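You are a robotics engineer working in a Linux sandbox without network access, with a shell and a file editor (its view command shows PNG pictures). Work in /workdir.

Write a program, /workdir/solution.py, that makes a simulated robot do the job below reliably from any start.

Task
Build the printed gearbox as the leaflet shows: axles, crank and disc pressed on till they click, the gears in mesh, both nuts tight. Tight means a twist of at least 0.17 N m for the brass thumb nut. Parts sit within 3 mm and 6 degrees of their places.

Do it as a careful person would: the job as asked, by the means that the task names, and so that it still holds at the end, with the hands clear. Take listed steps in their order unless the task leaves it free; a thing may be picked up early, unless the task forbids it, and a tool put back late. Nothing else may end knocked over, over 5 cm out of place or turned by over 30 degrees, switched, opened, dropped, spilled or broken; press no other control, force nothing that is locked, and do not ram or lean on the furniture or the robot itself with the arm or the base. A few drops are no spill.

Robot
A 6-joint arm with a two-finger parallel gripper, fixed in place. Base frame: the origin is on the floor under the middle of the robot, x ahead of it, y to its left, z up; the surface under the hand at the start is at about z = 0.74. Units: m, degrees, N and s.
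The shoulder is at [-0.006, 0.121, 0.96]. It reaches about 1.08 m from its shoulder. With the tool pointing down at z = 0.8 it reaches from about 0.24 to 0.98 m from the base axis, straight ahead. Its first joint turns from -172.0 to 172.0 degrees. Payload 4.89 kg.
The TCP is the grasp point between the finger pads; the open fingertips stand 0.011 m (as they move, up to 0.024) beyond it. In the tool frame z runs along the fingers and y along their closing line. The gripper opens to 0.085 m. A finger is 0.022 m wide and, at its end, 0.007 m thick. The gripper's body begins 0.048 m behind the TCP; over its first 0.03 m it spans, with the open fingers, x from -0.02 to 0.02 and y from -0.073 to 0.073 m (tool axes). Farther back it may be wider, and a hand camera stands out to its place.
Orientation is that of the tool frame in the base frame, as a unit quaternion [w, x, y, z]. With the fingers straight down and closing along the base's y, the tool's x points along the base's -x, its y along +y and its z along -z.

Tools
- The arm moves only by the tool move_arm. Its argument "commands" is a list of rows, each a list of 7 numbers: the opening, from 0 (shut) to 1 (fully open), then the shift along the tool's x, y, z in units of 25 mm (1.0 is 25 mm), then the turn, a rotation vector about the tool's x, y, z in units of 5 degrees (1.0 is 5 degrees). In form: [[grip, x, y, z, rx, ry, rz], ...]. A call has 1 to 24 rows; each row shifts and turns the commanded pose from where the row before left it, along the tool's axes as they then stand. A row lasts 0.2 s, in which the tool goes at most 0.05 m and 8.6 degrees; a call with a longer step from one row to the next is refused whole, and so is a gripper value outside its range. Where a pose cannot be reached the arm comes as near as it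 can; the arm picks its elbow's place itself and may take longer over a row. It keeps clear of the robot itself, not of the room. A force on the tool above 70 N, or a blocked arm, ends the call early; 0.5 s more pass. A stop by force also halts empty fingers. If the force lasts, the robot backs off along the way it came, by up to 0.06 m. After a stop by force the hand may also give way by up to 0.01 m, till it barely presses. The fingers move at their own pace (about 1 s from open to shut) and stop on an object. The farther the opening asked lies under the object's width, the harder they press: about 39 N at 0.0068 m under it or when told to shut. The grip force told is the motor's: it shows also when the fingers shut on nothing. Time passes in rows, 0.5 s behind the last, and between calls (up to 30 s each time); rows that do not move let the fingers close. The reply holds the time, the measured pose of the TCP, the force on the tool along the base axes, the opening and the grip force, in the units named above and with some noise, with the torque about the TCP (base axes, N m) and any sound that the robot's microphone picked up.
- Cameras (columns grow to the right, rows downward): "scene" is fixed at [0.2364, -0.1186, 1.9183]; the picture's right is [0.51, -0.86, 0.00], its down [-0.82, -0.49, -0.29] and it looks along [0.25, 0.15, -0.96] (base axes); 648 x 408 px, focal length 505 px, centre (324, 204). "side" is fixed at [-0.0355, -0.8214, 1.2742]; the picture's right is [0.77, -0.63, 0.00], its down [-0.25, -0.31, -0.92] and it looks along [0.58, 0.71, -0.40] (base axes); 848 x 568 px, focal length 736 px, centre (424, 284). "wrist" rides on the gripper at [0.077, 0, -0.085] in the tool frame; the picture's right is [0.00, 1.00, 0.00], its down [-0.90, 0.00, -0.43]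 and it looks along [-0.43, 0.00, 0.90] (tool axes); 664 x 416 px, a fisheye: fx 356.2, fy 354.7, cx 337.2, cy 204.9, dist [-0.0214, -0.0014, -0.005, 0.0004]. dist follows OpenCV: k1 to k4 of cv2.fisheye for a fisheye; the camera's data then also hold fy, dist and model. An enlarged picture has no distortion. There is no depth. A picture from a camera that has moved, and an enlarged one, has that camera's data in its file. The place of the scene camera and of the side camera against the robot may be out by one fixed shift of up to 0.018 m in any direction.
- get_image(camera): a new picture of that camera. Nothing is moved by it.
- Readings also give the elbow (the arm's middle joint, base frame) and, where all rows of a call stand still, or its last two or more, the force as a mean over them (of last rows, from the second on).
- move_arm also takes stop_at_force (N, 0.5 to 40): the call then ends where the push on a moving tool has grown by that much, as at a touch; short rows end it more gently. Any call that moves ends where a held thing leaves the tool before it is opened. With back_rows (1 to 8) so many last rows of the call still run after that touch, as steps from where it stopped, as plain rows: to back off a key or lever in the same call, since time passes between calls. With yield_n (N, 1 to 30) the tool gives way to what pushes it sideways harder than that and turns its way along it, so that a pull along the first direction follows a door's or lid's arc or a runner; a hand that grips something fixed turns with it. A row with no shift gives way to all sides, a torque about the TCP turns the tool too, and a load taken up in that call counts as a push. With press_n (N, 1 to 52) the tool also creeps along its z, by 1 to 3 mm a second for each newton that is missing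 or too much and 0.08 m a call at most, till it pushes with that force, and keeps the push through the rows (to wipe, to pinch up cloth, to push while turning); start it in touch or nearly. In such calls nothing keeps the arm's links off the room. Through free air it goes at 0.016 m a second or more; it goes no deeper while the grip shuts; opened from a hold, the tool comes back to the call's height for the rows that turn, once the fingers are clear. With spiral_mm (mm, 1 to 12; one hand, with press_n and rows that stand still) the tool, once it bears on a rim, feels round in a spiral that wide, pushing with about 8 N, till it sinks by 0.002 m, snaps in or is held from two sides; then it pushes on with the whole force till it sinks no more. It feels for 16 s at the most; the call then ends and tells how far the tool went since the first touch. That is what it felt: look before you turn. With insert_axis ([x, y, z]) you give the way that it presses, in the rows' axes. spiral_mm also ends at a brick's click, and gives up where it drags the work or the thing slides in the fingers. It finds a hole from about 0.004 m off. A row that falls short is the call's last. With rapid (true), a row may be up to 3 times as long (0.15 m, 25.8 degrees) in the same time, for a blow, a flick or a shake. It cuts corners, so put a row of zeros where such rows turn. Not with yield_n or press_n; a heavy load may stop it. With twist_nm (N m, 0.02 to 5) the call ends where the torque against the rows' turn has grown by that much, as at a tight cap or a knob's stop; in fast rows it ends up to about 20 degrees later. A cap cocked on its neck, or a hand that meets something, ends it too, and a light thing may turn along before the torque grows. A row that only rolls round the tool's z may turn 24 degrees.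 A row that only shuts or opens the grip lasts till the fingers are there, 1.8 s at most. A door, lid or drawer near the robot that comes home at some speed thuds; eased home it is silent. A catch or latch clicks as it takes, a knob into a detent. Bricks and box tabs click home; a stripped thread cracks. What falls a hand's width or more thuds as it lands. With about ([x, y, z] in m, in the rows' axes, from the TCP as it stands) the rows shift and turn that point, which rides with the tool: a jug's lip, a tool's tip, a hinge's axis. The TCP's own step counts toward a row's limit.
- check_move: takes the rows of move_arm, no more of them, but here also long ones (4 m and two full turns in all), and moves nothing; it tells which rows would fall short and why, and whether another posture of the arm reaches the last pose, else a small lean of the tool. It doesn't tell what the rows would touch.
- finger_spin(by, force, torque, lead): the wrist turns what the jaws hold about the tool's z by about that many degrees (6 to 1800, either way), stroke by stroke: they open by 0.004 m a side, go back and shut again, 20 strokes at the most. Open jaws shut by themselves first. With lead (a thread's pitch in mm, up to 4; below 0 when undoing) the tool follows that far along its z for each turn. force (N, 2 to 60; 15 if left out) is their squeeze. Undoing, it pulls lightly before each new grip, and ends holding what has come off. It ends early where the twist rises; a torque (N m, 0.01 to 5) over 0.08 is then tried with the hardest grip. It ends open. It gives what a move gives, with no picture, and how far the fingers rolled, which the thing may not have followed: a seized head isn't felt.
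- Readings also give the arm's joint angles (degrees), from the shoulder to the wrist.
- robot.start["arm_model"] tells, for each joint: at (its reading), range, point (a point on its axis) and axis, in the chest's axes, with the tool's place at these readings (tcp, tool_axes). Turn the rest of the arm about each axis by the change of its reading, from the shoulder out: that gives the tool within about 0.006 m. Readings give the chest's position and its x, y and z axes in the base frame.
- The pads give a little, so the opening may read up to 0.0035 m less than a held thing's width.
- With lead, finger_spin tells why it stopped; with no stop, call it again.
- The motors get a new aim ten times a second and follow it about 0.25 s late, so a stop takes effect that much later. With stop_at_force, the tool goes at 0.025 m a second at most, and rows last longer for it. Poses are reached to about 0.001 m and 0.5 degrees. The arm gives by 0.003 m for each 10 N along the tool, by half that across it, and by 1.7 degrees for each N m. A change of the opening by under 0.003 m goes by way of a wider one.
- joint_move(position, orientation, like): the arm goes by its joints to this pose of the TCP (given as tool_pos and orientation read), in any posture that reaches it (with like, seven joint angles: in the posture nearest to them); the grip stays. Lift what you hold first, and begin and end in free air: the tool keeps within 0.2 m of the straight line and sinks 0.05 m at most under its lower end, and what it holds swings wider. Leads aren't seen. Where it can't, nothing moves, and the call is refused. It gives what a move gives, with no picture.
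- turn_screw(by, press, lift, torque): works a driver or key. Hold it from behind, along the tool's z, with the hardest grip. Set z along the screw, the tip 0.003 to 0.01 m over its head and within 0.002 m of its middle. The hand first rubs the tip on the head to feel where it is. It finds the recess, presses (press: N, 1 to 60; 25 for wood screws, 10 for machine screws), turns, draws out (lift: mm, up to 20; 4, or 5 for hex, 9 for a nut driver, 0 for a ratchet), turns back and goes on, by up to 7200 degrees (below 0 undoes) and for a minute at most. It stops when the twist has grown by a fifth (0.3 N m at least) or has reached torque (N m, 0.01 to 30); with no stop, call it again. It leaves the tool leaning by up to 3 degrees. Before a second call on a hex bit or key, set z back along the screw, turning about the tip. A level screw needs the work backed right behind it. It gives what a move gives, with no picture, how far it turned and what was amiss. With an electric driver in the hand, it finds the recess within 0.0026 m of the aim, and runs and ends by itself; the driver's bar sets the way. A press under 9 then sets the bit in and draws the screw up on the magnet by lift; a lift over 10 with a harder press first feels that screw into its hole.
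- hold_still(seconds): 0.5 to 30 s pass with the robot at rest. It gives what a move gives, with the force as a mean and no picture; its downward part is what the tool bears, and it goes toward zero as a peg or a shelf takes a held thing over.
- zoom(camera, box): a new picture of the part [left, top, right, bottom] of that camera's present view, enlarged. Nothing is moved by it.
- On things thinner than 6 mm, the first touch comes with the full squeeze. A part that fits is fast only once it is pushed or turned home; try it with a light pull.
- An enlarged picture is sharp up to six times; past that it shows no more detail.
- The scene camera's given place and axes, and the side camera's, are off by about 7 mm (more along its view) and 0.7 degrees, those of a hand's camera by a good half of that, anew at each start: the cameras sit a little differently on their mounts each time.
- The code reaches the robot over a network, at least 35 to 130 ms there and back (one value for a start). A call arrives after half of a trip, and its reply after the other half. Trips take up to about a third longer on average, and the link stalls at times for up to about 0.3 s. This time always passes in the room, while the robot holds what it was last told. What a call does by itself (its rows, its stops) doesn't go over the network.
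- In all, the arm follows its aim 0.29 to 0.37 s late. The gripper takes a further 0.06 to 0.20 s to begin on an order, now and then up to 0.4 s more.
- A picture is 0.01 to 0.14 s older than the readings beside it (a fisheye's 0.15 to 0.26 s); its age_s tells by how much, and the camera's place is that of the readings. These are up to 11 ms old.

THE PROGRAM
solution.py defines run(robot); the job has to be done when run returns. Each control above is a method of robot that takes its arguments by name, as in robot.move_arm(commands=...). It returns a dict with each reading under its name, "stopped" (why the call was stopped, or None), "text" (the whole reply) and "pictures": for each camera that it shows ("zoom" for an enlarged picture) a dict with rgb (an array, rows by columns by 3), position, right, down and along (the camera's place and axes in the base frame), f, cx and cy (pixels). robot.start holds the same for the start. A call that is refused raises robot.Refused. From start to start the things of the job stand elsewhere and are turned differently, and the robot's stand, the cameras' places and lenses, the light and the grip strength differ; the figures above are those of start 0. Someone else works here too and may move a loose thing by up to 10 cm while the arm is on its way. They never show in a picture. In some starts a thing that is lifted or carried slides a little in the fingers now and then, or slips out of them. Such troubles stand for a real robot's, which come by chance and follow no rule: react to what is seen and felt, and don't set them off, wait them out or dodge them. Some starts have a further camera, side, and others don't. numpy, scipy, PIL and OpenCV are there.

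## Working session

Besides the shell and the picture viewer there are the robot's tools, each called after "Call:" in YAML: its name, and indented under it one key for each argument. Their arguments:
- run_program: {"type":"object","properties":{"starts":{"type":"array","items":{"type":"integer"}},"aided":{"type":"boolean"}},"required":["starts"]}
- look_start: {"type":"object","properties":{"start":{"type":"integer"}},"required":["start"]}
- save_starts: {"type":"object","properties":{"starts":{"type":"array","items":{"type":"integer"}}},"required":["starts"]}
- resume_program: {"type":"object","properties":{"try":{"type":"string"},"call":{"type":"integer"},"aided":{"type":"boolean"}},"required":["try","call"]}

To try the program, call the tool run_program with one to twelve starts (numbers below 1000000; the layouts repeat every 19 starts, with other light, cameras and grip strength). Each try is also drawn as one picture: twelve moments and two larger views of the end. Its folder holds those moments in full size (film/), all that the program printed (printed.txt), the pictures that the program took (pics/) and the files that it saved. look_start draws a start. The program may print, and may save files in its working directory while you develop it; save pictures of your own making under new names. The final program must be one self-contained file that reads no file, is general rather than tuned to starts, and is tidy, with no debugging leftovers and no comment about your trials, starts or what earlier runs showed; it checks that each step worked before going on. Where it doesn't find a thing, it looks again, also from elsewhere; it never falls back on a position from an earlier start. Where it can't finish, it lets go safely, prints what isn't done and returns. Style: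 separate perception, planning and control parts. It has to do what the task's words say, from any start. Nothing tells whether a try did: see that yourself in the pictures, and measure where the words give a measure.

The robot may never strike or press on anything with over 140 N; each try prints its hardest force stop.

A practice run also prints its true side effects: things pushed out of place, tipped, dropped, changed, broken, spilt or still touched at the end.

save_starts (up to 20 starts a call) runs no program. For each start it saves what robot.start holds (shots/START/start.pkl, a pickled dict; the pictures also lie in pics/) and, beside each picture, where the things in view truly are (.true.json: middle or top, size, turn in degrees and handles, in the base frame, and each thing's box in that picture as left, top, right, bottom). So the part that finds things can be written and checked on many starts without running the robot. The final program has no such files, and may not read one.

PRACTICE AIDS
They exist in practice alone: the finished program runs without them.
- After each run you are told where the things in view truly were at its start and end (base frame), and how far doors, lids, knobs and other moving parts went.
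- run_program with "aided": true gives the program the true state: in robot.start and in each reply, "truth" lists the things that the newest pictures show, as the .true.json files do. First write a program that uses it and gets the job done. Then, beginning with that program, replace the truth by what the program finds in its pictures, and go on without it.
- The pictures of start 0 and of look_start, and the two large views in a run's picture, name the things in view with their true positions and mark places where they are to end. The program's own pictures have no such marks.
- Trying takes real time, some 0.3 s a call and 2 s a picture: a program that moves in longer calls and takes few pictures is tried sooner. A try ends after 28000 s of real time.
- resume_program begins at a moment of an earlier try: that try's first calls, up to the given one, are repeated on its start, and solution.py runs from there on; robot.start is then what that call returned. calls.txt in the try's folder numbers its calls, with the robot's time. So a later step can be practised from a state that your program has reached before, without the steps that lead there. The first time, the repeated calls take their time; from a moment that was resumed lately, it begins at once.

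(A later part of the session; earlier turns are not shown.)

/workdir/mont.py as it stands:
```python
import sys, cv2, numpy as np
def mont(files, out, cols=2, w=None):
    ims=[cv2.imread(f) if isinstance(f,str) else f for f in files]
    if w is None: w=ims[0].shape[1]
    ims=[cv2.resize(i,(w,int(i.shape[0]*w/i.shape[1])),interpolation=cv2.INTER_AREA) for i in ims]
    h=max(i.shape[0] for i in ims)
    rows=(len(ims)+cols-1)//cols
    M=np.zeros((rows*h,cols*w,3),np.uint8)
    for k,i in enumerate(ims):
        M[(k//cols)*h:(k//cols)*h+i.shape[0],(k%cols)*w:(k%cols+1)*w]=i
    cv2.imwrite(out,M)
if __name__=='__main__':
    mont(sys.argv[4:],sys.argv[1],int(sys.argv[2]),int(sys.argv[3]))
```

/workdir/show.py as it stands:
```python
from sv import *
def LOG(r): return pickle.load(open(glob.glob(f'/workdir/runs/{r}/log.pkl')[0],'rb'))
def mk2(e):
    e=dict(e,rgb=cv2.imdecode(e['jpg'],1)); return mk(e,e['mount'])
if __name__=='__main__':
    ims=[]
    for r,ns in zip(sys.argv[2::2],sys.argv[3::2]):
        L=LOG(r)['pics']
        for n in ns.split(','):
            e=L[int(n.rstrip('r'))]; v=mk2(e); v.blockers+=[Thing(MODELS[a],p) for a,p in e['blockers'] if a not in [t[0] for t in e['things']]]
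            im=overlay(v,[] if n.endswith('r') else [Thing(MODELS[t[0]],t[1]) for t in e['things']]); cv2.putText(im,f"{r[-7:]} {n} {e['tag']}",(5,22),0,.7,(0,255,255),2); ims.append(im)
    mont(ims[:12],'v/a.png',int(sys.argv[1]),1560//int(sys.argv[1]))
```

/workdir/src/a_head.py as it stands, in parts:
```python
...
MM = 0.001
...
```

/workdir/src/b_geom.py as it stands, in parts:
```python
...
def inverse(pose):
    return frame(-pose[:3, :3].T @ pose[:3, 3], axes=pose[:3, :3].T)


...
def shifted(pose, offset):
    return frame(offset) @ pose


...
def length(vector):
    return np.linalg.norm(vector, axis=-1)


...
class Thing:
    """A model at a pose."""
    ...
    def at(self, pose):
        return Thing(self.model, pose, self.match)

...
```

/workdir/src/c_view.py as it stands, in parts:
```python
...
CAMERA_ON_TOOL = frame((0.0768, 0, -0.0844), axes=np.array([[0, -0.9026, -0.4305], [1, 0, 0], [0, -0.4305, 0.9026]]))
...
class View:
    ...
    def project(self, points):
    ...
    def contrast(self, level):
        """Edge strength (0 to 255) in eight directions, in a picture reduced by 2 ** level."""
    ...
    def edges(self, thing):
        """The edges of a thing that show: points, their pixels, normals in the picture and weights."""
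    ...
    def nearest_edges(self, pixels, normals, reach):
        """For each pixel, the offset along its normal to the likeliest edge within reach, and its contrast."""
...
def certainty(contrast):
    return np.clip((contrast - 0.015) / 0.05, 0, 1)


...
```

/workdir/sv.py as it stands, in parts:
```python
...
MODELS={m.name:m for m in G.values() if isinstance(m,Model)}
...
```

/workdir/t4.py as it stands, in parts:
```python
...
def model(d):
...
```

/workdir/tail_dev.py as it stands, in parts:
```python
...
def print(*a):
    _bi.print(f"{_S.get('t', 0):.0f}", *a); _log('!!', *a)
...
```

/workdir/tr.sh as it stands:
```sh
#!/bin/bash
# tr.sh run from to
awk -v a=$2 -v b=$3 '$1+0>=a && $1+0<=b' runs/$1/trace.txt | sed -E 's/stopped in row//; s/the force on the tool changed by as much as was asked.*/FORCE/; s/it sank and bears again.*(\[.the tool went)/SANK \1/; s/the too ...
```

View /workdir/v/a.png

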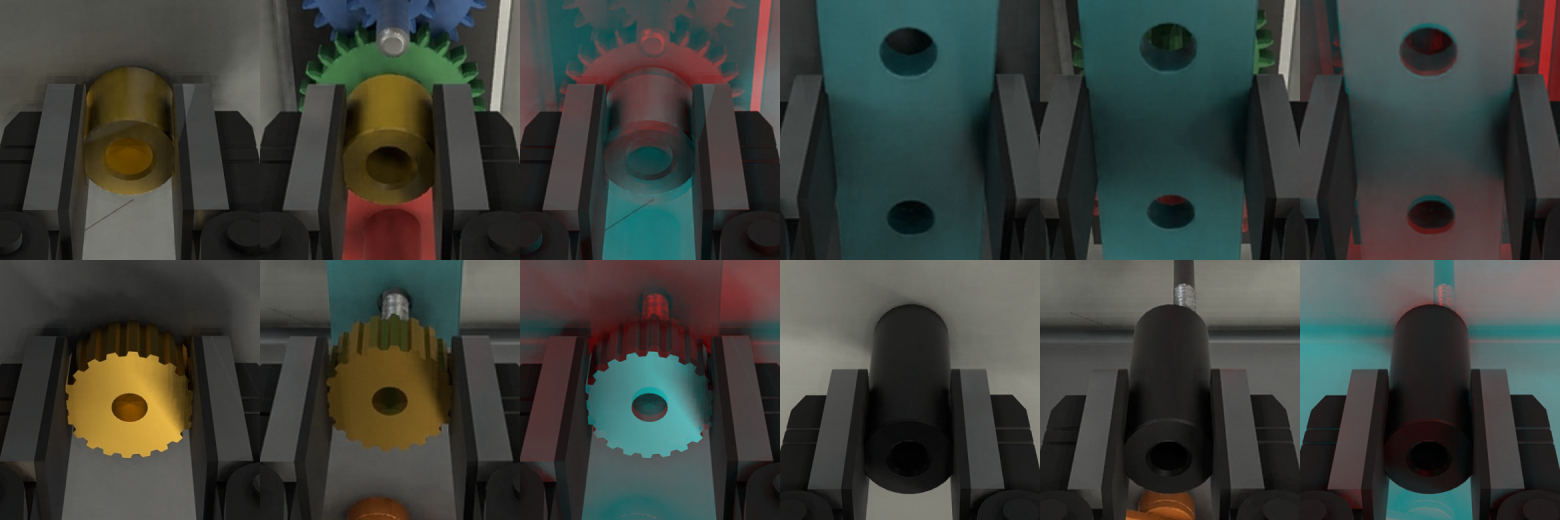

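```bash
cd /workdir; ./tr.sh 012_start3 639 665 200; ./tr.sh 012_start3 712 740 200;  ./tr.sh 012_start3 949 985 200; grep " lower" runs/014_start4/trace.txt runs/014_start6/trace.txt | sed -E 's/ +/ /g' | awk '{print $1,$2,$7,$8,$9,$10,$11,$12,$13,$14}' | cut -c1-110
```

```text
 639.8 set_fingers<grasp [516.1 -91.3 770.5] F [-0.1, -0.1, 0.2] Mz 0.02 gap 0.0172 41.4 
 639.8 pic 104 grasp<fetch
 639.8 refit medium spacer [516.5 -91. 738.9] yaw 0.0 tilt 0.0 m 0.81 moved [0.1 0.2 0. ]
 641.4 lift<fetch [517. -90.8 801.1] held@[104.3 -95.1 8.6] F [-0.1, 0.4, -0.5] Mz 0.01 gap 0.0172 41.4 
 645.5 travel<line_up [611.2 33.5 873.7] held@[-19. 0.6 81.2] F [-0.9, 0.3, 0.7] Mz 0.02 gap 0.0172 41.4 
 645.5 pic 105 sight<line_up
 645.5 in hand medium spacer SLID moved [-0.3 0.1 -2.3] tilt 0.1 m 0.79 (was 0.81)
 645.5 base True base [612. 14. 738.9] yaw -89.5 tilt 0.0 m 0.79
 647.8 sink<line_up [611.2 33.7 857.8] held@[-19.3 -0. 67.5] F [0.2, 0.1, 0.0] Mz 0.0 gap 0.0172 41.9 
 649.3 sink<line_up [612.1 33.9 852.7] held@[-19.6 0.6 62.4] F [-0.5, -0.3, 0.6] Mz -0.02 gap 0.0172 41.7 
 653.7 lower [611.6 33.9 816.5] held@[-19.5 0.1 26.2] F [-0.2, -1.7, -0.4] Mz 0.0 gap 0.0172 42.1 18: FORCE
 654.8 ease [611.5 33.8 816.6] held@[-19.4 0. 26.3] F [-0.4, -0.4, 0.7] Mz 0.0 gap 0.0172 41.6 
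 656.3 set_fingers<let_go [611.6 33.8 816.6] F [-0.1, 0.7, 0.1] Mz -0.01 gap 0.0279 0.1 
 658.2 rise<let_go [612. 34.9 881.8] F [-0.1, -0.2, 0.0] Mz 0.02 gap 0.0279 0.1 
 660.1 set_fingers<rise [612. 34.8 881.7] F [1.3, 0.4, 0.0] Mz -0.01 gap 0.0851 0.1 
 660.1 pic 106 on_pin<inspect
 660.1 base True base [611.6 14.5 738.9] yaw -89.6 tilt 0.0 m 0.89
 660.1 on pin medium spacer [-0.1 0. -0.6] yaw 0.0 m 0.85
 660.1 ===== 14 the short spacer at x = 19 mm
 713.0 set_fingers<grasp [ 729.4 -284. 779.1] F [0.2, -0.7, -0.2] Mz 0.03 gap 0.0304 41.8 
 713.0 pic 116 grasp<fetch
 713.0 refit bridge bar [ 729.6 -283.7 756.9] yaw -89.8 tilt 0.0 m 0.90 moved [0.2 0.2 0. ]
 714.9 lift<fetch [ 728.6 -283. 810. ] held@[298.2 115. 26.8] F [-0.4, 0.6, -0.3] Mz 0.03 gap 0.0304 41.3 
 719.2 travel<line_up [611.5 14.7 862.2] held@[-0.4 0.2 79. ] F [-0.4, 0.1, -1.0] Mz -0.01 gap 0.0304 41.1 
 719.2 pic 117 sight<line_up
 719.2 in hand bridge bar SLID moved [0. 0. 1.5] tilt 0.0 m 0.91 (was 0.90)
 719.2 base True base [611.7 14.2 738.9] yaw -89.6 tilt 0.0 m 0.90
 720.8 sink<line_up [611.5 14.7 862.2] held@[-0.5 0.1 77.4] F [0.8, 0.3, -0.2] Mz -0.03 gap 0.0304 41.4 
 722.1 sink<line_up [611.7 14.2 859.1] held@[-0. 0.2 74.3] F [0.0, -1.1, -0.8] Mz 0.0 gap 0.0304 41.7 
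 725.8 lower [612.2 14.4 830.6] held@[-0.2 0.7 45.8] F [0.0, -0.1, 0.7] Mz 0.04 gap 0.0304 42.0 15: FORCE
 726.9 ease [612.1 14.4 830.6] held@[-0.2 0.6 45.8] F [0.2, 0.1, 0.5] Mz 0.02 gap 0.0304 41.5 
 728.5 set_fingers<let_go [612.1 14.4 830.6] F [0.0, -0.3, -0.2] Mz -0.02 gap 0.04 0.2 
 730.2 rise<let_go [610.9 14.2 880.6] F [0.0, -0.1, -0.1] Mz 0.02 gap 0.04 0.2 
 732.1 set_fingers<rise [611.2 13.2 880.3] F [0.7, 0.1, 0.5] Mz -0.02 gap 0.0851 0.0 
 732.1 pic 118 on_pin<inspect
 732.1 base True base [611.6 14.2 738.9] yaw -89.6 tilt 0.0 m 0.90
 732.1 on pin bridge bar [-0.2 0.4 -0.3] yaw -0.2 m 0.91
 732.1 ===== 16 the thumb nut at x = -104 mm
 737.1 travel<close_up [585.3 203.5 858.9] F [-0.1, 0.5, 0.4] Mz -0.01 gap 0.0851 0.0 
 737.1 pic 119 close_up<examine
 737.1 fit thumb nut [577.6 199.5 744.9] yaw 0.0 tilt 0.0 m 0.74
 737.1 pic 120 examine<choose
 737.1 grip 1s pitch 0 yaw 90 held [ 0. 0. 25.7] w 0.025 o 0.039 direct True
 739.8 set_fingers<grasp [585.3 203.5 859. ] F [0.1, 1.3, 0.0] Mz 0.02 gap 0.0392 0.0 
 949.4 set_fingers<grasp [578.9 378.9 770.9] F [0.1, -0.2, 1.1] Mz 0.01 gap 0.0244 42.1 
 949.4 pic 128 grasp<fetch
 949.4 refit thumb nut [579.4 379.8 744.9] yaw 0.0 tilt 0.0 m 0.75 moved [-0.1 0.2 0. ]
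 951.0 lift<fetch [578.6 379. 801.2] held@[-365.3 -29.5 14.1] F [-1.3, -0.2, 0.4] Mz -0.01 gap 0.0244 41.5 
 956.8 travel<line_up [611.7 -90. 866.8] held@[105.3 0. 79.7] F [-0.1, 0.4, -1.5] Mz -0.04 gap 0.024 41.6 
 956.8 pic 129 sight<line_up
 956.8 in hand thumb nut SLID moved [-4.7 -0.1 7.8] tilt 2.1 m 0.61 (was 0.75)
 956.8 base True base [611.3 14.7 738.9] yaw -89.4 tilt 0.0 m 0.78
 959.4 travel<line_up [612.9 -85.3 874.4] held@[104.3 0.7 79.4] F [-0.1, 0.4, -0.7] Mz 0.01 gap 0.024 41.8 
 959.4 pic 130 sight<line_up
 959.4 in hand thumb nut moved [ 0. -0.1 0. ] tilt 0.0 m 0.59 (was 0.61)
 959.4 base True base [611.2 14.9 738.9] yaw -89.4 tilt 0.0 m 0.77
 960.9 sink<line_up [612.9 -85.5 872.3] held@[104.7 0.8 77.3] F [-0.4, -0.2, -0.6] Mz -0.02 gap 0.024 42.1 
 962.2 sink<line_up [613. -85.5 869.3] held@[104.7 0.9 74.3] F [0.0, 0.1, -1.0] Mz 0.0 gap 0.024 42.0 
 963.5 sink<line_up [611.6 -85. 873.1] held@[104.2 -0.5 78.1] F [-0.4, 0.4, 0.2] Mz -0.01 gap 0.024 41.1 
 964.8 sink<line_up [611.7 -84.9 869.2] held@[104.1 -0.4 74.2] F [-0.4, 0.0, -0.5] Mz -0.02 gap 0.024 41.9 
 967.0 lower [611.5 -84.8 857.6] held@[104. -0.6 62.6] F [0.1, -0.2, -0.5] Mz 0.01 gap 0.024 41.9 8: FORCE
 968.1 ease<tighten [611.5 -84.8 857.6] held@[104. -0.6 62.6] F [0.1, -1.1, 0.4] Mz -0.02 gap 0.024 41.5 
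runs/014_start4/trace.txt: 125.3 held@[-58.1 -0.1 -13.8] F [-0.3, 0.3, 0.2] Mz
runs/014_start4/trace.txt: 162.2 ] held@[-19.4 -0. -14.1] F [0.6, 1.4, 0.6]
runs/014_start4/trace.txt: 202.3 held@[ 19.8 -0.2 -14. ] F [-0.5, 0.0,
runs/014_start4/trace.txt: 241.9 held@[ 58.3 -0.3 -13.9] F [-0.4, -0.2, 0.2]
runs/014_start4/trace.txt: 276.4 held@[-19.3 -0.3 0.3] F [2.9, -0.6, 1.4] Mz
runs/014_start4/trace.txt: 277.7 ] held@[-19.1 -0.1 -0.8] F [-0.2, -0.2, 1.1]
runs/014_start4/trace.txt: 351.2 held@[19. 0. 0.1] F [0.7, 0.4, 0.3] Mz
runs/014_start4/trace.txt: 352.4 held@[19. 0.1 0.1] F [-0.1, 0.2, 0.9] Mz
runs/014_start4/trace.txt: 391.2 held@[58. 0.3 2.1] F [-0.3, 0.2, -0.2] Mz
runs/014_start4/trace.txt: 392.5 held@[58.2 0.2 -0. ] F [1.5, 0.4, 7.0]
runs/014_start4/trace.txt: 430.9 held@[-58. -0.2 1.9] F [-0.1, 0.6, -0.1] Mz
runs/014_start4/trace.txt: 432.2 held@[-58.1 -0.1 0. ] F [-1.2, 0.0, 8.4]
runs/014_start4/trace.txt: 467.1 held@[-19.9 -0.1 8.8] F [0.3, -0.7, 1.4] Mz
runs/014_start4/trace.txt: 508.1 held@[19.5 -0.2 18. ] F [-0.4, 0.7, 0.6]
runs/014_start4/trace.txt: 542.8 held@[58.2 0.2 26.8] F [1.1, -0.4, 0.2] Mz
runs/014_start4/trace.txt: 575.3 held@[-104. 0.1 13.6] F [-0.2, -0.3, -0.4] Mz
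runs/014_start4/trace.txt: 577.5 held@[-103.9 0.1 -0.1] F [-0.1, -0.5, 2.3] Mz
runs/014_start4/trace.txt: 615.6 held@[104.7 0.2 14.9] F [0.2, -0.2, 0.1] Mz
runs/014_start4/trace.txt: 617.9 held@[105. -0.1 -0.1] F [-0.7, 0.0, 1.0] Mz
runs/014_start4/trace.txt: 703.7 held@[-19.2 0. 27. ] F [0.3, -0.8, 1.8]
runs/014_start4/trace.txt: 740.8 held@[19.2 0.1 36. ] F [-0.2, 0.0, 0.3]
runs/014_start4/trace.txt: 774.9 held@[ 0.6 -0.7 46. ] F [0.4, 0.2,
runs/014_start4/trace.txt: 814.2 held@[-103.8 -0. 59.5] F [0.1, -0.1, -0.4] Mz
runs/014_start4/trace.txt: 1261.5 held@[103.6 0.2 60. ] F [-0.4, -0.3, 0.9]
runs/014_start4/trace.txt: 1756.7 held@[104.5 -0.4 53.1] F [0.1, -0.7, 0.3] Mz
runs/014_start4/trace.txt: 2247.0 held@[104.4 -0.3 52.4] F [-1.5, 0.5, 4.8] Mz
runs/014_start4/trace.txt: 2324.1 held@[-58. -0.3 55.6] F [-0.5, -0.6, 0.1] Mz
runs/014_start4/trace.txt: 2361.1 held@[57.9 -0.4 55.9] F [0.1, -0.6, 0.2] Mz
runs/014_start6/trace.txt: 128.2 held@[-58.5 0.1 -14. ] F [0.3, -0.5, 1.1]
runs/014_start6/trace.txt: 168.6 held@[-19.1 -0. -13.9] F [0.4, -0.1, 0.1] Mz
runs/014_start6/trace.txt: 208.6 held@[ 20. 0.2 -13.7] F [1.0, -0.9, 0.0]
runs/014_start6/trace.txt: 247.9 held@[ 58.6 0.1 -13.6] F [-0.7, 1.2, -0.1]
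runs/014_start6/trace.txt: 286.9 held@[-18.9 -0.1 1.5] F [-0.2, 0.1, -0.1] Mz
runs/014_start6/trace.txt: 288.2 held@[-19.4 -0.3 0. ] F [2.8, 3.6, 4.3]
runs/014_start6/trace.txt: 322.8 held@[20. -0.6 2.7] F [-2.9, 2.5, 0.8] Mz
runs/014_start6/trace.txt: 324.1 held@[19.8 -0.6 0.3] F [-3.6, 2.9, 5.9] Mz
runs/014_start6/trace.txt: 366.8 ] held@[58.7 -0.1 0.5] F [-4.5, 3.6, 3.3]
runs/014_start6/trace.txt: 368.1 held@[58.8 -0.1 0.1] F [-4.1, 5.5, 10.1] Mz
runs/014_start6/trace.txt: 457.1 held@[-58.2 0.5 3.4] F [4.0, -1.1, 2.0] Mz
runs/014_start6/trace.txt: 458.4 held@[-58.3 0.5 0. ] F [2.5, -1.4, 3.7]
runs/014_start6/trace.txt: 498.5 held@[-19.3 0. 8.9] F [-0.1, 0.4, 0.8] Mz
runs/014_start6/trace.txt: 538.8 held@[19.7 0.1 18.2] F [-2.0, -0.2, 6.2] Mz
runs/014_start6/trace.txt: 610.5 held@[59. -0. 26.9] F [-1.1, -1.6, 7.7] Mz
runs/014_start6/trace.txt: 649.8 ] held@[-103.6 -0.6 13. ] F [3.2, 1.7,
runs/014_start6/trace.txt: 652.1 ] held@[-103.4 -0.6 0. ] F [1.1, 3.1,
runs/014_start6/trace.txt: 692.2 held@[104.6 -0.4 12.3] F [-0.9, 0.6, -0.1] Mz
runs/014_start6/trace.txt: 694.5 held@[104.7 -0.5 -0.1] F [0.8, 0.4, 0.4] Mz
runs/014_start6/trace.txt: 732.5 ] held@[-19. -0.2 27. ] F [-0.7, 1.5,
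runs/014_start6/trace.txt: 771.8 held@[19.8 0.3 35.7] F [-0.9, -0.7, 7.6] Mz
runs/014_start6/trace.txt: 804.1 held@[ 1. 0.5 45.9] F [-0.2, -3.0, 7.3]
runs/014_start6/trace.txt: 833.4 held@[-104. -0.3 60. ] F [0.4, 0.3, 1.0]
runs/014_start6/trace.txt: 1033.2 held@[104.6 0.7 59.6] F [-0.2, -0.1, 0.4] Mz
runs/014_start6/trace.txt: 1277.3 held@[-58.1 -0. 55.8] F [0.2, 0.3, 1.5] Mz
runs/014_start6/trace.txt: 1309.9 held@[58.3 0.2 55.9] F [-0.4, 0.1, 0.7] Mz
```

```bash
cd /workdir; ./tr.sh 014_start4 800 1800 260 | grep -v "pic \|travel\|sink" | cut -c1-260 | head -70
```

```text
 801.7 lift<fetch [892.7 333.9 794.2] held@[357.8 174.3 8.3] F [0.6, 0.9, -0.6] Mz 0.0 gap 0.0251 21.7 
 806.7 in hand thumb nut moved [-0.1 0.1 0. ] tilt 0.0 m 0.61 (was 0.79)
 806.7 base True base [578.4 90.2 738.8] yaw 11.8 tilt 0.0 m 0.73
 814.2 lower [476.5 68.6 845.4] held@[-103.8 -0. 59.5] F [0.1, -0.1, -0.4] Mz 0.02 gap 0.0251 21.9 7: FORCE
 815.3 ease<fasten [476.5 68.6 845.4] held@[-103.8 -0. 59.5] F [-0.8, -0.5, -2.8] Mz 0.0 gap 0.0251 22.2 
 878.6 spin<tighten [477.1 69.2 843.4] F [0.5, -0.6, 0.5] Mz 0.05 gap 0.038 0.1 ['fingers rolled: 1070.0', 'strokes: 7'] 
 939.8 spin<tighten [476.3 69.3 841.9] F [-0.2, -0.6, -0.6] Mz -0.02 gap 0.0375 0.0 ['fingers rolled: 900.0', 'strokes: 6'] 
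 1022.6 spin<tighten [476.8 69.8 842. ] F [-0.2, 0.1, 0.4] Mz -0.03 gap 0.0375 0.0 ['fingers rolled: 658.0', 'strokes: 9'] 
 1092.9 spin<tighten [475.6 69.5 841.3] F [0.0, 0.4, -0.1] Mz -0.02 gap 0.0375 0.0 ['fingers rolled: 931.0', 'strokes: 7'] 
 1154.1 spin<tighten [476.7 69.8 841.5] F [0.5, -0.6, -0.5] Mz 0.02 gap 0.0375 0.1 ['fingers rolled: 410.0', 'strokes: 7'] 
 1226.5 spin<tighten [476.6 69.9 841.2] F [0.3, 0.2, 0.2] Mz 0.02 gap 0.0375 0.0 ['fingers rolled: 687.0', 'strokes: 7'] the twist at the wrist rose to the torque asked for
 1228.0 set_fingers<tighten [476.6 69.9 841.3] F [0.3, 0.0, 0.4] Mz 0.02 gap 0.0247 21.7 
 1228.9 tighten<fasten [476.6 69.9 841.2] F [0.0, -0.3, 0.2] Mz -0.05 gap 0.0248 21.3 2: the torque grew by the amount asked; the commanded pose is now the measured one
 1230.4 set_fingers<let_go [476.6 69.9 841.2] F [1.1, 0.5, -0.6] Mz -0.01 gap 0.0349 0.1 
 1231.9 rise<let_go [475.9 69.9 877. ] F [-0.3, -0.1, 0.0] Mz -0.01 gap 0.0349 0.1 
 1233.7 set_fingers<rise [475.9 69.9 877. ] F [0.4, 0.5, 0.2] Mz -0.01 gap 0.085 0.0 
 1233.7 base True base [578.2 90.8 738.8] yaw 11.6 tilt 0.0 m 0.81
 1233.7 on pin thumb nut [-0. 0.1 -0.7] yaw 0.0 m 0.72
 1233.7 ===== 17 the thumb nut at x = 104 mm
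 1241.8 fit thumb nut [615.1 574. 738.8] yaw 0.0 tilt 0.0 m 0.82
 1241.8 grip 0s pitch 0 yaw 30 held [ 0. 0. 25.7] w 0.025 o 0.039 direct True
 1244.2 set_fingers<grasp [619.9 579.5 848.4] F [-0.4, 0.1, -0.4] Mz 0.02 gap 0.0382 0.1 
 1246.5 refit thumb nut [614.9 574. 738.8] yaw 0.0 tilt 0.0 m 0.79 moved [-0.2 -0. 0. ]
 1248.3 grasp<fetch [615.2 573.5 764.5] F [0.1, 0.4, 0.0] Mz 0.05 gap 0.0382 0.0 
 1249.8 set_fingers<grasp [615.2 573.5 764.7] F [-0.7, 0.3, 0.0] Mz 0.01 gap 0.0245 21.7 
 1249.8 refit thumb nut [615. 573.7 738.8] yaw 0.0 tilt 0.0 m 0.80 moved [-0.1 0. 0. ]
 1251.6 lift<fetch [615.8 573.6 794.5] held@[134.2 465.5 7.9] F [-0.3, 0.7, -0.6] Mz 0.02 gap 0.0245 22.0 
 1256.5 in hand thumb nut moved [ 0. -0.1 0. ] tilt 0.0 m 0.68 (was 0.80)
 1256.5 base True base [578.1 90.6 738.8] yaw 11.5 tilt 0.0 m 0.61
 1261.5 lower [679.3 111.5 846.6] held@[103.6 0.2 60. ] F [-0.4, -0.3, 0.9] Mz 0.0 gap 0.0245 21.7 7: FORCE
 1262.6 ease<fasten [679.3 111.5 846.6] held@[103.6 0.2 60. ] F [0.1, -0.1, 0.0] Mz 0.01 gap 0.0245 21.2 
 1325.6 spin<tighten [680.3 112. 844.2] F [0.3, -0.1, -0.1] Mz -0.01 gap 0.0374 0.2 ['fingers rolled: 1060.0', 'strokes: 7'] 
 1386.8 spin<tighten [679.9 111.8 843. ] F [0.0, 0.0, 0.6] Mz -0.01 gap 0.0374 0.1 ['fingers rolled: 900.0', 'strokes: 6'] 
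 1458.5 spin<tighten [680.3 112.5 843.1] F [-0.3, -0.6, -0.1] Mz 0.02 gap 0.0374 0.1 ['fingers rolled: 542.0', 'strokes: 8'] 
 1528.6 spin<tighten [680.7 112.2 842.4] F [0.3, 0.8, -0.4] Mz 0.01 gap 0.0374 0.0 ['fingers rolled: 961.0', 'strokes: 7'] 
 1605.9 spin<tighten [680. 113.1 842.6] F [0.1, 0.9, -0.2] Mz 0.0 gap 0.0374 0.0 ['fingers rolled: 532.0', 'strokes: 8'] 
 1676.2 spin<tighten [679.8 111.4 842.6] F [0.5, 0.3, -0.3] Mz -0.01 gap 0.0374 0.0 ['fingers rolled: 961.0', 'strokes: 7'] 
 1738.7 spin<tighten [679.5 112.8 842.2] F [-0.2, 0.4, 0.0] Mz -0.02 gap 0.0374 0.0 ['fingers rolled: 475.0', 'strokes: 7'] 
 1738.7 !! the thumb nut at x = 104 mm: it did not come tight
 1740.0 rise<withdraw [679.3 112.5 863.1] F [-0.8, 1.0, 0.2] Mz -0.03 gap 0.0374 0.0 
 1741.7 set_fingers<rise [679.6 113.7 862.9] F [-0.3, 0.2, 0.9] Mz -0.02 gap 0.085 0.3 
 1741.7 base True base [577.7 91.6 738.8] yaw 11.9 tilt 0.0 m 0.76
 1741.7 on pin thumb nut [-0.1 -0.1 -1.2] yaw 0.0 m 0.82
 1741.7 grip 5s pitch 0 yaw -3 held [ 0. 0. 30.2] w 0.025 o 0.039 direct True
 1748.9 set_fingers<grasp [679.6 113.7 862.9] F [0.1, 0.1, -0.3] Mz 0.0 gap 0.0391 0.0 
 1752.0 refit thumb nut [679.8 112.9 813.6] yaw 11.9 tilt 0.0 m 0.63 moved [ 0.2 -0.1 0. ]
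 1753.6 grasp<bring [679.7 114.5 844.5] F [-0.8, 1.6, -0.2] Mz 0.01 gap 0.0391 0.0 
 1755.3 set_fingers<grasp [679.8 112.9 843.9] F [-0.1, -2.6, 0.2] Mz 0.03 gap 0.0248 22.0 
 1755.3 refit thumb nut [679.8 112.9 813.6] yaw 11.9 tilt 0.0 m 0.69 moved [-0. 0. 0.]
 1756.7 lower [679.8 112.8 843.9] held@[104.5 -0.4 53.1] F [0.1, -0.7, 0.3] Mz -0.09 gap 0.0248 21.9 3: FORCE
 1757.8 ease<fasten [679.8 112.8 843.9] held@[104.5 -0.4 53.1] F [1.1, 0.9, 0.2] Mz -0.07 gap 0.0248 21.9 
```

```bash
cd /workdir; ./tr.sh 014_start4 2200 2290 300 | grep -v "pic \|travel\|sink" ;  ./tr.sh 014_start6 825 1030 300 | grep -v "pic \|travel\|sink"
```

```text
 2229.2 spin<tighten [680.9 112.6 846. ] F [0.1, 0.2, 0.5] Mz 0.0 gap 0.0375 0.0 ['fingers rolled: 414.0', 'strokes: 8'] 
 2229.2 !! the thumb nut at x = 104 mm: it did not come tight
 2230.5 rise<withdraw [680.7 112.6 862.9] F [-0.1, -0.7, 0.0] Mz 0.04 gap 0.0375 0.0 
 2232.2 set_fingers<rise [680.8 112.6 862.9] F [1.6, 0.1, -0.5] Mz -0.01 gap 0.0853 0.2 
 2232.2 base True base [578. 91.6 738.8] yaw 11.8 tilt 0.0 m 0.66
 2232.2 on pin thumb nut [-0. 0.1 -1.4] yaw 0.0 m 0.78
 2232.2 grip 6s pitch 0 yaw -3 held [ 0. 0. 30.2] w 0.025 o 0.039 direct True
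 2239.9 set_fingers<grasp [680.8 112.6 862.9] F [0.1, -0.4, 0.5] Mz 0.03 gap 0.0388 0.0 
 2242.4 refit thumb nut [679.8 112.6 813.4] yaw 11.8 tilt 0.0 m 0.66 moved [-0.1 -0.3 0. ]
 2244.1 grasp<bring [679.2 112.6 843.5] F [-0.4, -0.5, -0.2] Mz -0.02 gap 0.0388 0.1 
 2245.5 set_fingers<grasp [679.2 112.7 843.6] F [0.3, 1.1, -0.4] Mz 0.03 gap 0.0249 22.1 
 2245.5 refit thumb nut [680.2 112.8 813.4] yaw 11.8 tilt 0.0 m 0.67 moved [0.3 0. 0. ]
 2247.0 lower [679.2 112.7 843.6] held@[104.4 -0.3 52.4] F [-1.5, 0.5, 4.8] Mz -0.01 gap 0.0249 21.8 
 2248.1 ease<fasten [679.2 112.7 843.6] held@[104.4 -0.3 52.4] F [-1.5, -1.2, 5.5] Mz -0.01 gap 0.0249 21.9 
 2286.5 spin<tighten [680.3 112.9 844.1] F [-1.8, -0.2, 0.5] Mz -0.01 gap 0.0378 0.1 ['fingers rolled: 256.0', 'strokes: 5'] the twist at the wrist rose to the torque asked for
 2288.4 set_fingers<tighten [680.3 112.8 844.2] F [0.6, -0.9, 0.4] Mz 0.05 gap 0.0245 21.6 
 2289.3 tighten<fasten [680.2 112.8 844.2] F [-1.0, 0.1, 0.0] Mz -0.04 gap 0.0248 21.4 2: the torque grew by the amount asked; the commanded pose is now the measured one
 828.3 in hand thumb nut moved [-0.1 -0.1 0. ] tilt 0.2 m 0.64 (was 0.74)
 828.3 base True base [752.4 271.8 739. ] yaw 22.2 tilt 0.0 m 0.78
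 833.4 lower [656.9 232.5 846.5] held@[-104. -0.3 60. ] F [0.4, 0.3, 1.0] Mz -0.04 gap 0.0249 24.4 7: FORCE
 834.5 ease<fasten [656.9 232.5 846.5] held@[-104. -0.3 60. ] F [-0.8, 0.4, -0.2] Mz -0.02 gap 0.0249 23.4 
 899.6 spin<tighten [655.9 231.9 843.4] F [-0.5, -0.3, -1.0] Mz -0.01 gap 0.0381 0.0 ['fingers rolled: 1060.0', 'strokes: 7'] 
 962.4 spin<tighten [655.7 232.3 841.3] F [-0.3, -0.5, 0.3] Mz 0.0 gap 0.0381 0.0 ['fingers rolled: 900.0', 'strokes: 6'] 
 997.7 spin<tighten [655.6 232.2 841. ] F [0.3, 0.3, 0.5] Mz 0.02 gap 0.0374 0.1 ['fingers rolled: 227.0', 'strokes: 4'] the twist at the wrist rose to the torque asked for
 999.2 set_fingers<tighten [655.6 232.2 841.1] F [-0.3, -0.1, 0.1] Mz 0.0 gap 0.0246 23.7 
 1000.2 tighten<fasten [655.6 232.2 841. ] F [-0.6, 0.6, -0.8] Mz -0.04 gap 0.0246 23.1 2: the torque grew by the amount asked; the commanded pose is now the measured one
 1001.5 set_fingers<let_go [655.6 232.2 841. ] F [-0.2, 0.4, 0.4] Mz -0.02 gap 0.0349 0.0 
 1003.0 rise<let_go [655.6 233.7 876.2] F [0.3, 0.3, 0.6] Mz -0.01 gap 0.0349 0.1 
 1005.1 set_fingers<rise [655.6 233.7 876.2] F [0.5, 0.1, -0.5] Mz 0.03 gap 0.0852 0.2 
 1005.1 base True base [752.1 271.9 739. ] yaw 22.3 tilt 0.0 m 0.88
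 1005.1 on pin thumb nut [ 0. 0. -0.1] yaw 0.0 m 0.67
 1005.1 ===== 17 the thumb nut at x = 104 mm
 1009.0 fit thumb nut [667.3 633.4 739. ] yaw 0.0 tilt 0.0 m 0.73
 1009.0 grip 0s pitch 0 yaw -240 held [ 0. 0. 25.7] w 0.025 o 0.039 direct True
 1011.5 set_fingers<grasp [660.8 627. 892.8] F [0.5, -1.0, -0.8] Mz 0.0 gap 0.0384 0.0 
 1017.0 refit thumb nut [667.5 633.3 739. ] yaw 0.0 tilt 0.0 m 0.70 moved [ 0.2 -0.1 0. ]
 1018.9 grasp<fetch [667.7 632.8 765.7] F [-0.3, 0.0, 0.6] Mz 0.01 gap 0.0384 0.0 
 1020.4 set_fingers<grasp [667.6 632.8 765.7] F [-0.4, 0.2, 0.0] Mz 0.0 gap 0.0246 24.6 
 1020.4 refit thumb nut [666.9 633.2 739. ] yaw 0.0 tilt 0.0 m 0.65 moved [0. 0.2 0. ]
 1022.3 lift<fetch [666.6 631.9 796. ] held@[ 57.6 366.5 8.3] F [0.2, 0.2, -0.5] Mz 0.04 gap 0.0246 23.8 
 1028.0 in hand thumb nut moved [-0.1 0.1 0. ] tilt 0.0 m 0.62 (was 0.65)
 1028.0 base True base [752. 271.5 739. ] yaw 22.2 tilt 0.0 m 0.63
```

```bash
cd /workdir
cat sv.py dev.py | head -80
cat > t41.py <<'E'
from show import *
def curve(v,part,axis,zs,level=0):
    out=[]
    for z in zs:
        t=part.at(shifted(part.pose,axis*z)); points,pixels,normals,w=v.edges(t)
        d=v.project(points+axis*1e-4)-pixels; d/=length(d)[:,None]+1e-12
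        w=w*(d*normals).sum(1)**2
        off,c=v.nearest_edges(pixels,normals,1.2); _,lw=v.nearest_edges(pixels,normals[:,::-1]*[1,-1],.5)
        con=v.contrast(level); planes=np.round(np.arctan2(normals[:,1],normals[:,0])*8/np.pi).astype(int)%8; wh=np.round(pixels/2**level).astype(int).clip(0,np.array(con.shape[:0:-1])-1)
        out.append(((w*certainty(c)*(abs(off)<=1.2)*(c>lw)).sum()/(w.sum()+2),(w*con[planes,wh[:,1],wh[:,0]]).sum()/255/(w.sum()+2)))
    return np.array(out)
def pairs(runs):
    for r in runs:
        P=LOG(r)['pics']; fresh=False
        for e in P:
            if e['tag'].startswith('grasp<fetch'): fresh=True; g=e
            elif e['tag'].startswith('sight') and fresh:
                fresh=False; yield r,g,e
RUNS=[f'012_start{k}' for k in (0,2,3,4)]+[f'014_start{k}' for k in (1,2,3,4,6,7,8,9)]
if __name__=='__main__':
    zs=np.arange(-10,10.1,.5)
    for r,g,e in pairs(RUNS):
        v=mk2(e); tool=v.stated@inverse(CAMERA_ON_TOOL); h=Thing(MODELS[e['held'][0]],tool@e['held'][1])
        c=curve(v,h,tool[:3,2],zs*MM); s=''
        for k in (0,1):
            b=c[:,k].argmax(); far=abs(zs-zs[b])>1.6
            s+=f" | best {zs[b]:5.1f} {c[b,k]:.2f} at0 {c[abs(zs)<.6,k].max():.2f} second {c[far,k].max():.2f}"
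        print(r,e['n'],f"{h.model.name:14s}",s)
E
python t41.py
```

```text
from dev import *
import sys,time
G=load(*[os.path.basename(f)[:-3] for f in sorted(glob.glob('/workdir/src/[a-e]*.py'))]); globals().update(G)
MODELS={m.name:m for m in G.values() if isinstance(m,Model)}
def logof(k): return pickle.load(open(glob.glob(f'/workdir/runs/01[01]_start{k}/log.pkl')[0],'rb'))
def mk(e,mount=np.eye(4)):
    S=e['stated']; v=View(dict(rgb=e['rgb'],right=S[:3,0],down=S[:3,1],along=S[:3,2],position=S[:3,3],f=e['focal'][0],fy=e['focal'][1],cx=e['centre'][0]+.5,cy=e['centre'][1]+.5,dist=e.get('dist')),mount)
    v.blockers=[Thing(hand_model(round(e['gap']/MM)),S@inverse(CAMERA_ON_TOOL))]; return v
def truth(k):
    T={}
    for g in glob.glob(f'/workdir/shots/{k}/pics/*.true.json'):
        d=json.load(open(g)); d=d if isinstance(d,list) else d.get('things',d)
        for t in d: T[(t['name'],tuple(t['centre']))]=t
    return list(T.values())
import pickle, glob, cv2, numpy as np, os, json
from mont import mont
np.set_printoptions(suppress=True,linewidth=200,precision=4)
def text(*names): return ''.join(open(f'/workdir/src/{n}.py').read() for n in names)
def load(*names):
    import sys, types
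    m=types.ModuleType('sol'); sys.modules['sol']=m
    exec(compile(text(*names),'all','exec'),m.__dict__); return {k:v for k,v in m.__dict__.items() if not k.startswith('__')}
def overlay(view,things,crop=None,size=640):
    im=view.rgb[:,:,::-1].copy()
    E=[view.edges(t) for t in things]
    px=np.vstack([e[1] for e in E]+[np.zeros((0,2))]); w=np.concatenate([e[3] for e in E]+[[]])
    lo=np.zeros(2); k=1.0
    if crop and len(px):
        c=(px.min(0)+px.max(0))/2; h=np.ptp(px,axis=0).max()/2*crop; lo=c-h; k=size/(2*h)
        im=cv2.warpAffine(im,np.array([[k,0,-lo[0]*k],[0,k,-lo[1]*k]]),(size,size),flags=cv2.INTER_CUBIC)
    for p,ww in zip((px-lo)*k,w): cv2.circle(im,(int(p[0]*16),int(p[1]*16)),14,(0,255,0) if ww>.5 else (255,255,0),-1,cv2.LINE_AA,4)
    return im
012_start0 21 axle            | best   0.5 0.69 at0 0.69 second 0.31 | best   0.5 0.53 at0 0.53 second 0.12
012_start0 29 axle            | best   0.5 0.68 at0 0.68 second 0.30 | best   0.5 0.48 at0 0.48 second 0.12
012_start0 37 axle            | best   0.0 0.64 at0 0.64 second 0.29 | best   0.5 0.50 at0 0.50 second 0.15
012_start0 44 axle            | best   0.0 0.64 at0 0.64 second 0.33 | best   0.0 0.47 at0 0.47 second 0.12
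012_start0 51 short spacer    | best   0.5 0.62 at0 0.62 second 0.38 | best  -0.5 0.49 at0 0.49 second 0.25
012_start0 57 medium spacer   | best  -0.5 0.67 at0 0.67 second 0.37 | best   0.0 0.61 at0 0.61 second 0.27
012_start0 63 long spacer     | best   0.0 0.73 at0 0.73 second 0.36 | best   0.5 0.55 at0 0.55 second 0.26
012_start0 69 pinion          | best   0.0 0.74 at0 0.74 second 0.37 | best   0.0 0.54 at0 0.54 second 0.27
012_start0 75 blue gear       | best   0.0 0.63 at0 0.63 second 0.29 | best   0.0 0.46 at0 0.46 second 0.22
012_start0 81 green gear      | best   0.0 0.61 at0 0.61 second 0.33 | best   0.0 0.46 at0 0.46 second 0.21
012_start0 87 output gear     | best   0.0 0.79 at0 0.79 second 0.51 | best   0.0 0.64 at0 0.64 second 0.32
012_start2 22 axle            | best   0.0 0.63 at0 0.63 second 0.34 | best   0.0 0.40 at0 0.40 second 0.17
012_start3 22 axle            | best   0.0 0.68 at0 0.68 second 0.27 | best   0.0 0.37 at0 0.37 second 0.11
012_start3 29 axle            | best   0.0 0.62 at0 0.62 second 0.34 | best   0.0 0.44 at0 0.44 second 0.17
012_start3 36 axle            | best   0.5 0.62 at0 0.62 second 0.27 | best   0.5 0.39 at0 0.39 second 0.13
012_start3 43 axle            | best   0.0 0.63 at0 0.63 second 0.30 | best   0.0 0.44 at0 0.44 second 0.18
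012_start3 50 short spacer    | best   0.5 0.65 at0 0.65 second 0.39 | best   0.0 0.48 at0 0.48 second 0.22
012_start3 56 medium spacer   | best   0.0 0.70 at0 0.70 second 0.35 | best   0.5 0.61 at0 0.61 second 0.27
012_start3 62 long spacer     | best   0.0 0.72 at0 0.72 second 0.44 | best   0.0 0.59 at0 0.59 second 0.25
012_start3 68 pinion          | best   0.0 0.64 at0 0.64 second 0.37 | best   0.0 0.53 at0 0.53 second 0.28
012_start3 74 blue gear       | best   0.0 0.60 at0 0.60 second 0.30 | best   0.0 0.43 at0 0.43 second 0.21
012_start3 80 green gear      | best   0.0 0.66 at0 0.66 second 0.41 | best   0.0 0.44 at0 0.44 second 0.26
012_start3 86 output gear     | best   0.0 0.87 at0 0.87 second 0.47 | best   0.0 0.65 at0 0.65 second 0.32
012_start3 92 pillar          | best  -0.5 0.59 at0 0.59 second 0.36 | best   0.0 0.47 at0 0.47 second 0.20
012_start3 98 pillar          | best   0.0 0.66 at0 0.66 second 0.33 | best   0.0 0.57 at0 0.57 second 0.21
012_start3 105 medium spacer   | best  -2.5 0.67 at0 0.16 second 0.41 | best  -2.5 0.63 at0 0.19 second 0.32
012_start3 111 short spacer    | best   0.0 0.68 at0 0.68 second 0.38 | best   0.0 0.57 at0 0.57 second 0.26
012_start3 117 bridge bar      | best   1.5 0.87 at0 0.38 second 0.39 | best   1.5 0.72 at0 0.45 second 0.34
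012_start3 123 thumb nut       | best  -0.5 0.56 at0 0.56 second 0.30 | best   0.0 0.48 at0 0.48 second 0.22
012_start3 129 thumb nut       | best   2.5 0.58 at0 0.25 second 0.25 | best   2.5 0.50 at0 0.18 second 0.18
012_start4 22 axle            | best   0.0 0.55 at0 0.55 second 0.31 | best   0.0 0.44 at0 0.44 second 0.12
012_start4 29 axle            | best   1.0 0.49 at0 0.47 second 0.32 | best   1.0 0.30 at0 0.30 second 0.15
014_start1 22 axle            | best   0.0 0.52 at0 0.52 second 0.32 | best   0.5 0.44 at0 0.44 second 0.14
014_start1 30 axle            | best   0.5 0.49 at0 0.49 second 0.21 | best   0.5 0.46 at0 0.46 second 0.10
014_start1 37 axle            | best   6.0 0.58 at0 0.18 second 0.20 | best   6.0 0.48 at0 0.07 second 0.11
014_start1 56 axle            | best   1.0 0.60 at0 0.54 second 0.46 | best   0.5 0.44 at0 0.44 second 0.29
014_start2 22 axle            | best   1.0 0.52 at0 0.46 second 0.37 | best   0.0 0.36 at0 0.36 second 0.16
014_start2 29 axle            | best   1.0 0.41 at0 0.38 second 0.25 | best   0.0 0.30 at0 0.30 second 0.18
014_start2 36 axle            | best   0.0 0.54 at0 0.54 second 0.33 | best   0.0 0.36 at0 0.36 second 0.17
014_start2 43 axle            | best   0.0 0.48 at0 0.48 second 0.25 | best   0.0 0.37 at0 0.37 second 0.11
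014_start3 22 axle            | best   0.0 0.64 at0 0.64 second 0.29 | best   0.0 0.32 at0 0.32 second 0.15
014_start3 45 axle            | best   0.5 0.46 at0 0.46 second 0.28 | best   0.0 0.30 at0 0.30 second 0.14
014_start3 55 axle            | best   0.0 0.57 at0 0.57 second 0.35 | best   0.0 0.43 at0 0.43 second 0.19
014_start3 62 axle            | best   0.0 0.57 at0 0.57 second 0.31 | best   0.0 0.48 at0 0.48 second 0.16
014_start4 22 axle            | best   0.5 0.49 at0 0.49 second 0.27 | best   0.0 0.43 at0 0.43 second 0.15
014_start4 29 axle            | best   0.0 0.50 at0 0.50 second 0.27 | best   0.0 0.41 at0 0.41 second 0.13
014_start4 36 axle            | best   0.5 0.56 at0 0.56 second 0.26 | best   0.0 0.39 at0 0.39 second 0.14
014_start4 43 axle            | best   0.0 0.49 at0 0.49 second 0.35 | best   0.0 0.42 at0 0.42 second 0.11
014_start4 50 short spacer    | best   0.0 0.62 at0 0.62 second 0.41 | best  -0.5 0.47 at0 0.47 second 0.25
014_start4 63 medium spacer   | best   0.0 0.69 at0 0.69 second 0.36 | best   0.0 0.62 at0 0.62 second 0.26
014_start4 69 long spacer     | best   0.0 0.61 at0 0.61 second 0.36 | best   0.5 0.59 at0 0.59 second 0.22
014_start4 75 pinion          | best   0.0 0.67 at0 0.67 second 0.32 | best  -1.0 0.51 at0 0.50 second 0.34
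014_start4 81 blue gear       | best   0.0 0.59 at0 0.59 second 0.31 | best   0.0 0.43 at0 0.43 second 0.21
014_start4 87 green gear      | best   0.0 0.58 at0 0.58 second 0.30 | best   0.0 0.40 at0 0.40 second 0.19
014_start4 93 output gear     | best   0.0 0.78 at0 0.78 second 0.50 | best   0.0 0.60 at0 0.60 second 0.30
014_start4 99 pillar          | best   0.5 0.64 at0 0.64 second 0.29 | best   0.5 0.47 at0 0.47 second 0.19
014_start4 105 pillar          | best   0.0 0.62 at0 0.62 second 0.26 | best   0.0 0.58 at0 0.58 second 0.20
014_start4 116 medium spacer   | best   0.0 0.69 at0 0.69 second 0.46 | best   0.0 0.62 at0 0.62 second 0.31
014_start4 122 short spacer    | best   0.0 0.72 at0 0.72 second 0.40 | best  -0.5 0.63 at0 0.63 second 0.29
014_start4 128 bridge bar      | best   0.0 0.78 at0 0.78 second 0.38 | best   0.0 0.60 at0 0.60 second 0.35
014_start4 134 thumb nut       | best   0.0 0.63 at0 0.63 second 0.25 | best   0.0 0.50 at0 0.50 second 0.24
014_start4 140 thumb nut       | best   0.0 0.61 at0 0.61 second 0.26 | best   0.0 0.50 at0 0.50 second 0.22
014_start4 152 crank           | best   0.0 0.75 at0 0.75 second 0.39 | best   0.0 0.64 at0 0.64 second 0.36
014_start4 158 disc            | best   0.5 0.76 at0 0.76 second 0.27 | best   0.5 0.66 at0 0.66 second 0.22
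014_start6 21 axle            | best   0.5 0.48 at0 0.48 second 0.27 | best   0.5 0.28 at0 0.28 second 0.12
014_start6 28 axle            | best   0.0 0.55 at0 0.55 second 0.27 | best   0.0 0.35 at0 0.35 second 0.17
014_start6 35 axle            | best   0.0 0.61 at0 0.61 second 0.32 | best   0.0 0.34 at0 0.34 second 0.16
014_start6 42 axle            | best   0.5 0.60 at0 0.60 second 0.27 | best   0.5 0.35 at0 0.35 second 0.14
014_start6 49 short spacer    | best  -0.5 0.60 at0 0.60 second 0.42 | best   0.5 0.39 at0 0.39 second 0.26
014_start6 55 medium spacer   | best   0.0 0.69 at0 0.69 second 0.37 | best   0.5 0.61 at0 0.61 second 0.33
014_start6 61 long spacer     | best   0.0 0.69 at0 0.69 second 0.39 | best   0.5 0.59 at0 0.59 second 0.29
014_start6 72 pinion          | best   0.0 0.70 at0 0.70 second 0.40 | best   0.0 0.54 at0 0.54 second 0.27
014_start6 78 blue gear       | best   0.0 0.61 at0 0.61 second 0.31 | best   0.0 0.45 at0 0.45 second 0.21
014_start6 84 green gear      | best   0.0 0.61 at0 0.61 second 0.32 | best   0.0 0.42 at0 0.42 second 0.19
014_start6 97 output gear     | best   0.0 0.80 at0 0.80 second 0.45 | best   0.0 0.59 at0 0.59 second 0.33
014_start6 103 pillar          | best   0.0 0.68 at0 0.68 second 0.28 | best   0.0 0.55 at0 0.55 second 0.20
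014_start6 109 pillar          | best   0.0 0.69 at0 0.69 second 0.31 | best   0.5 0.49 at0 0.49 second 0.26
014_start6 115 medium spacer   | best   0.0 0.71 at0 0.71 second 0.50 | best   0.0 0.59 at0 0.59 second 0.31
014_start6 121 short spacer    | best   0.5 0.58 at0 0.58 second 0.45 | best  -0.5 0.60 at0 0.60 second 0.32
014_start6 127 bridge bar      | best   0.0 0.93 at0 0.93 second 0.24 | best   0.0 0.77 at0 0.77 second 0.34
014_start6 133 thumb nut       | best   0.0 0.54 at0 0.54 second 0.30 | best  -0.5 0.45 at0 0.45 second 0.34
014_start6 139 thumb nut       | best   0.0 0.56 at0 0.56 second 0.32 | best   0.0 0.46 at0 0.46 second 0.24
014_start6 150 crank           | best   0.0 0.69 at0 0.69 second 0.32 | best   0.0 0.51 at0 0.51 second 0.26
014_start6 156 disc            | best   0.0 0.63 at0 0.63 second 0.40 | best   0.0 0.58 at0 0.58 second 0.41
014_start7 22 axle            | best   6.5 0.44 at0 0.16 second 0.28 | best   6.0 0.28 at0 0.05 second 0.13
014_start7 52 axle            | best  -0.5 0.48 at0 0.48 second 0.22 | best  -0.5 0.39 at0 0.39 second 0.11
014_start8 22 axle            | best   3.0 0.38 at0 0.35 second 0.35 | best   0.0 0.21 at0 0.21 second 0.15
014_start8 40 axle            | best   0.5 0.66 at0 0.66 second 0.38 | best   0.5 0.41 at0 0.41 second 0.17
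014_start8 47 axle            | best   2.5 0.38 at0 0.30 second 0.31 | best   0.0 0.25 at0 0.25 second 0.13
014_start8 60 axle            | best   0.0 0.67 at0 0.67 second 0.31 | best   0.0 0.44 at0 0.44 second 0.10
014_start9 22 axle            | best   7.5 0.30 at0 0.17 second 0.28 | best   3.0 0.14 at0 0.09 second 0.11
014_start9 34 axle            | best   0.0 0.54 at0 0.54 second 0.34 | best   0.0 0.42 at0 0.42 second 0.20
014_start9 41 axle            | best   0.0 0.63 at0 0.63 second 0.25 | best   0.0 0.42 at0 0.42 second 0.14
014_start9 48 axle            | best   0.0 0.45 at0 0.45 second 0.29 | best   0.0 0.41 at0 0.41 second 0.11
```

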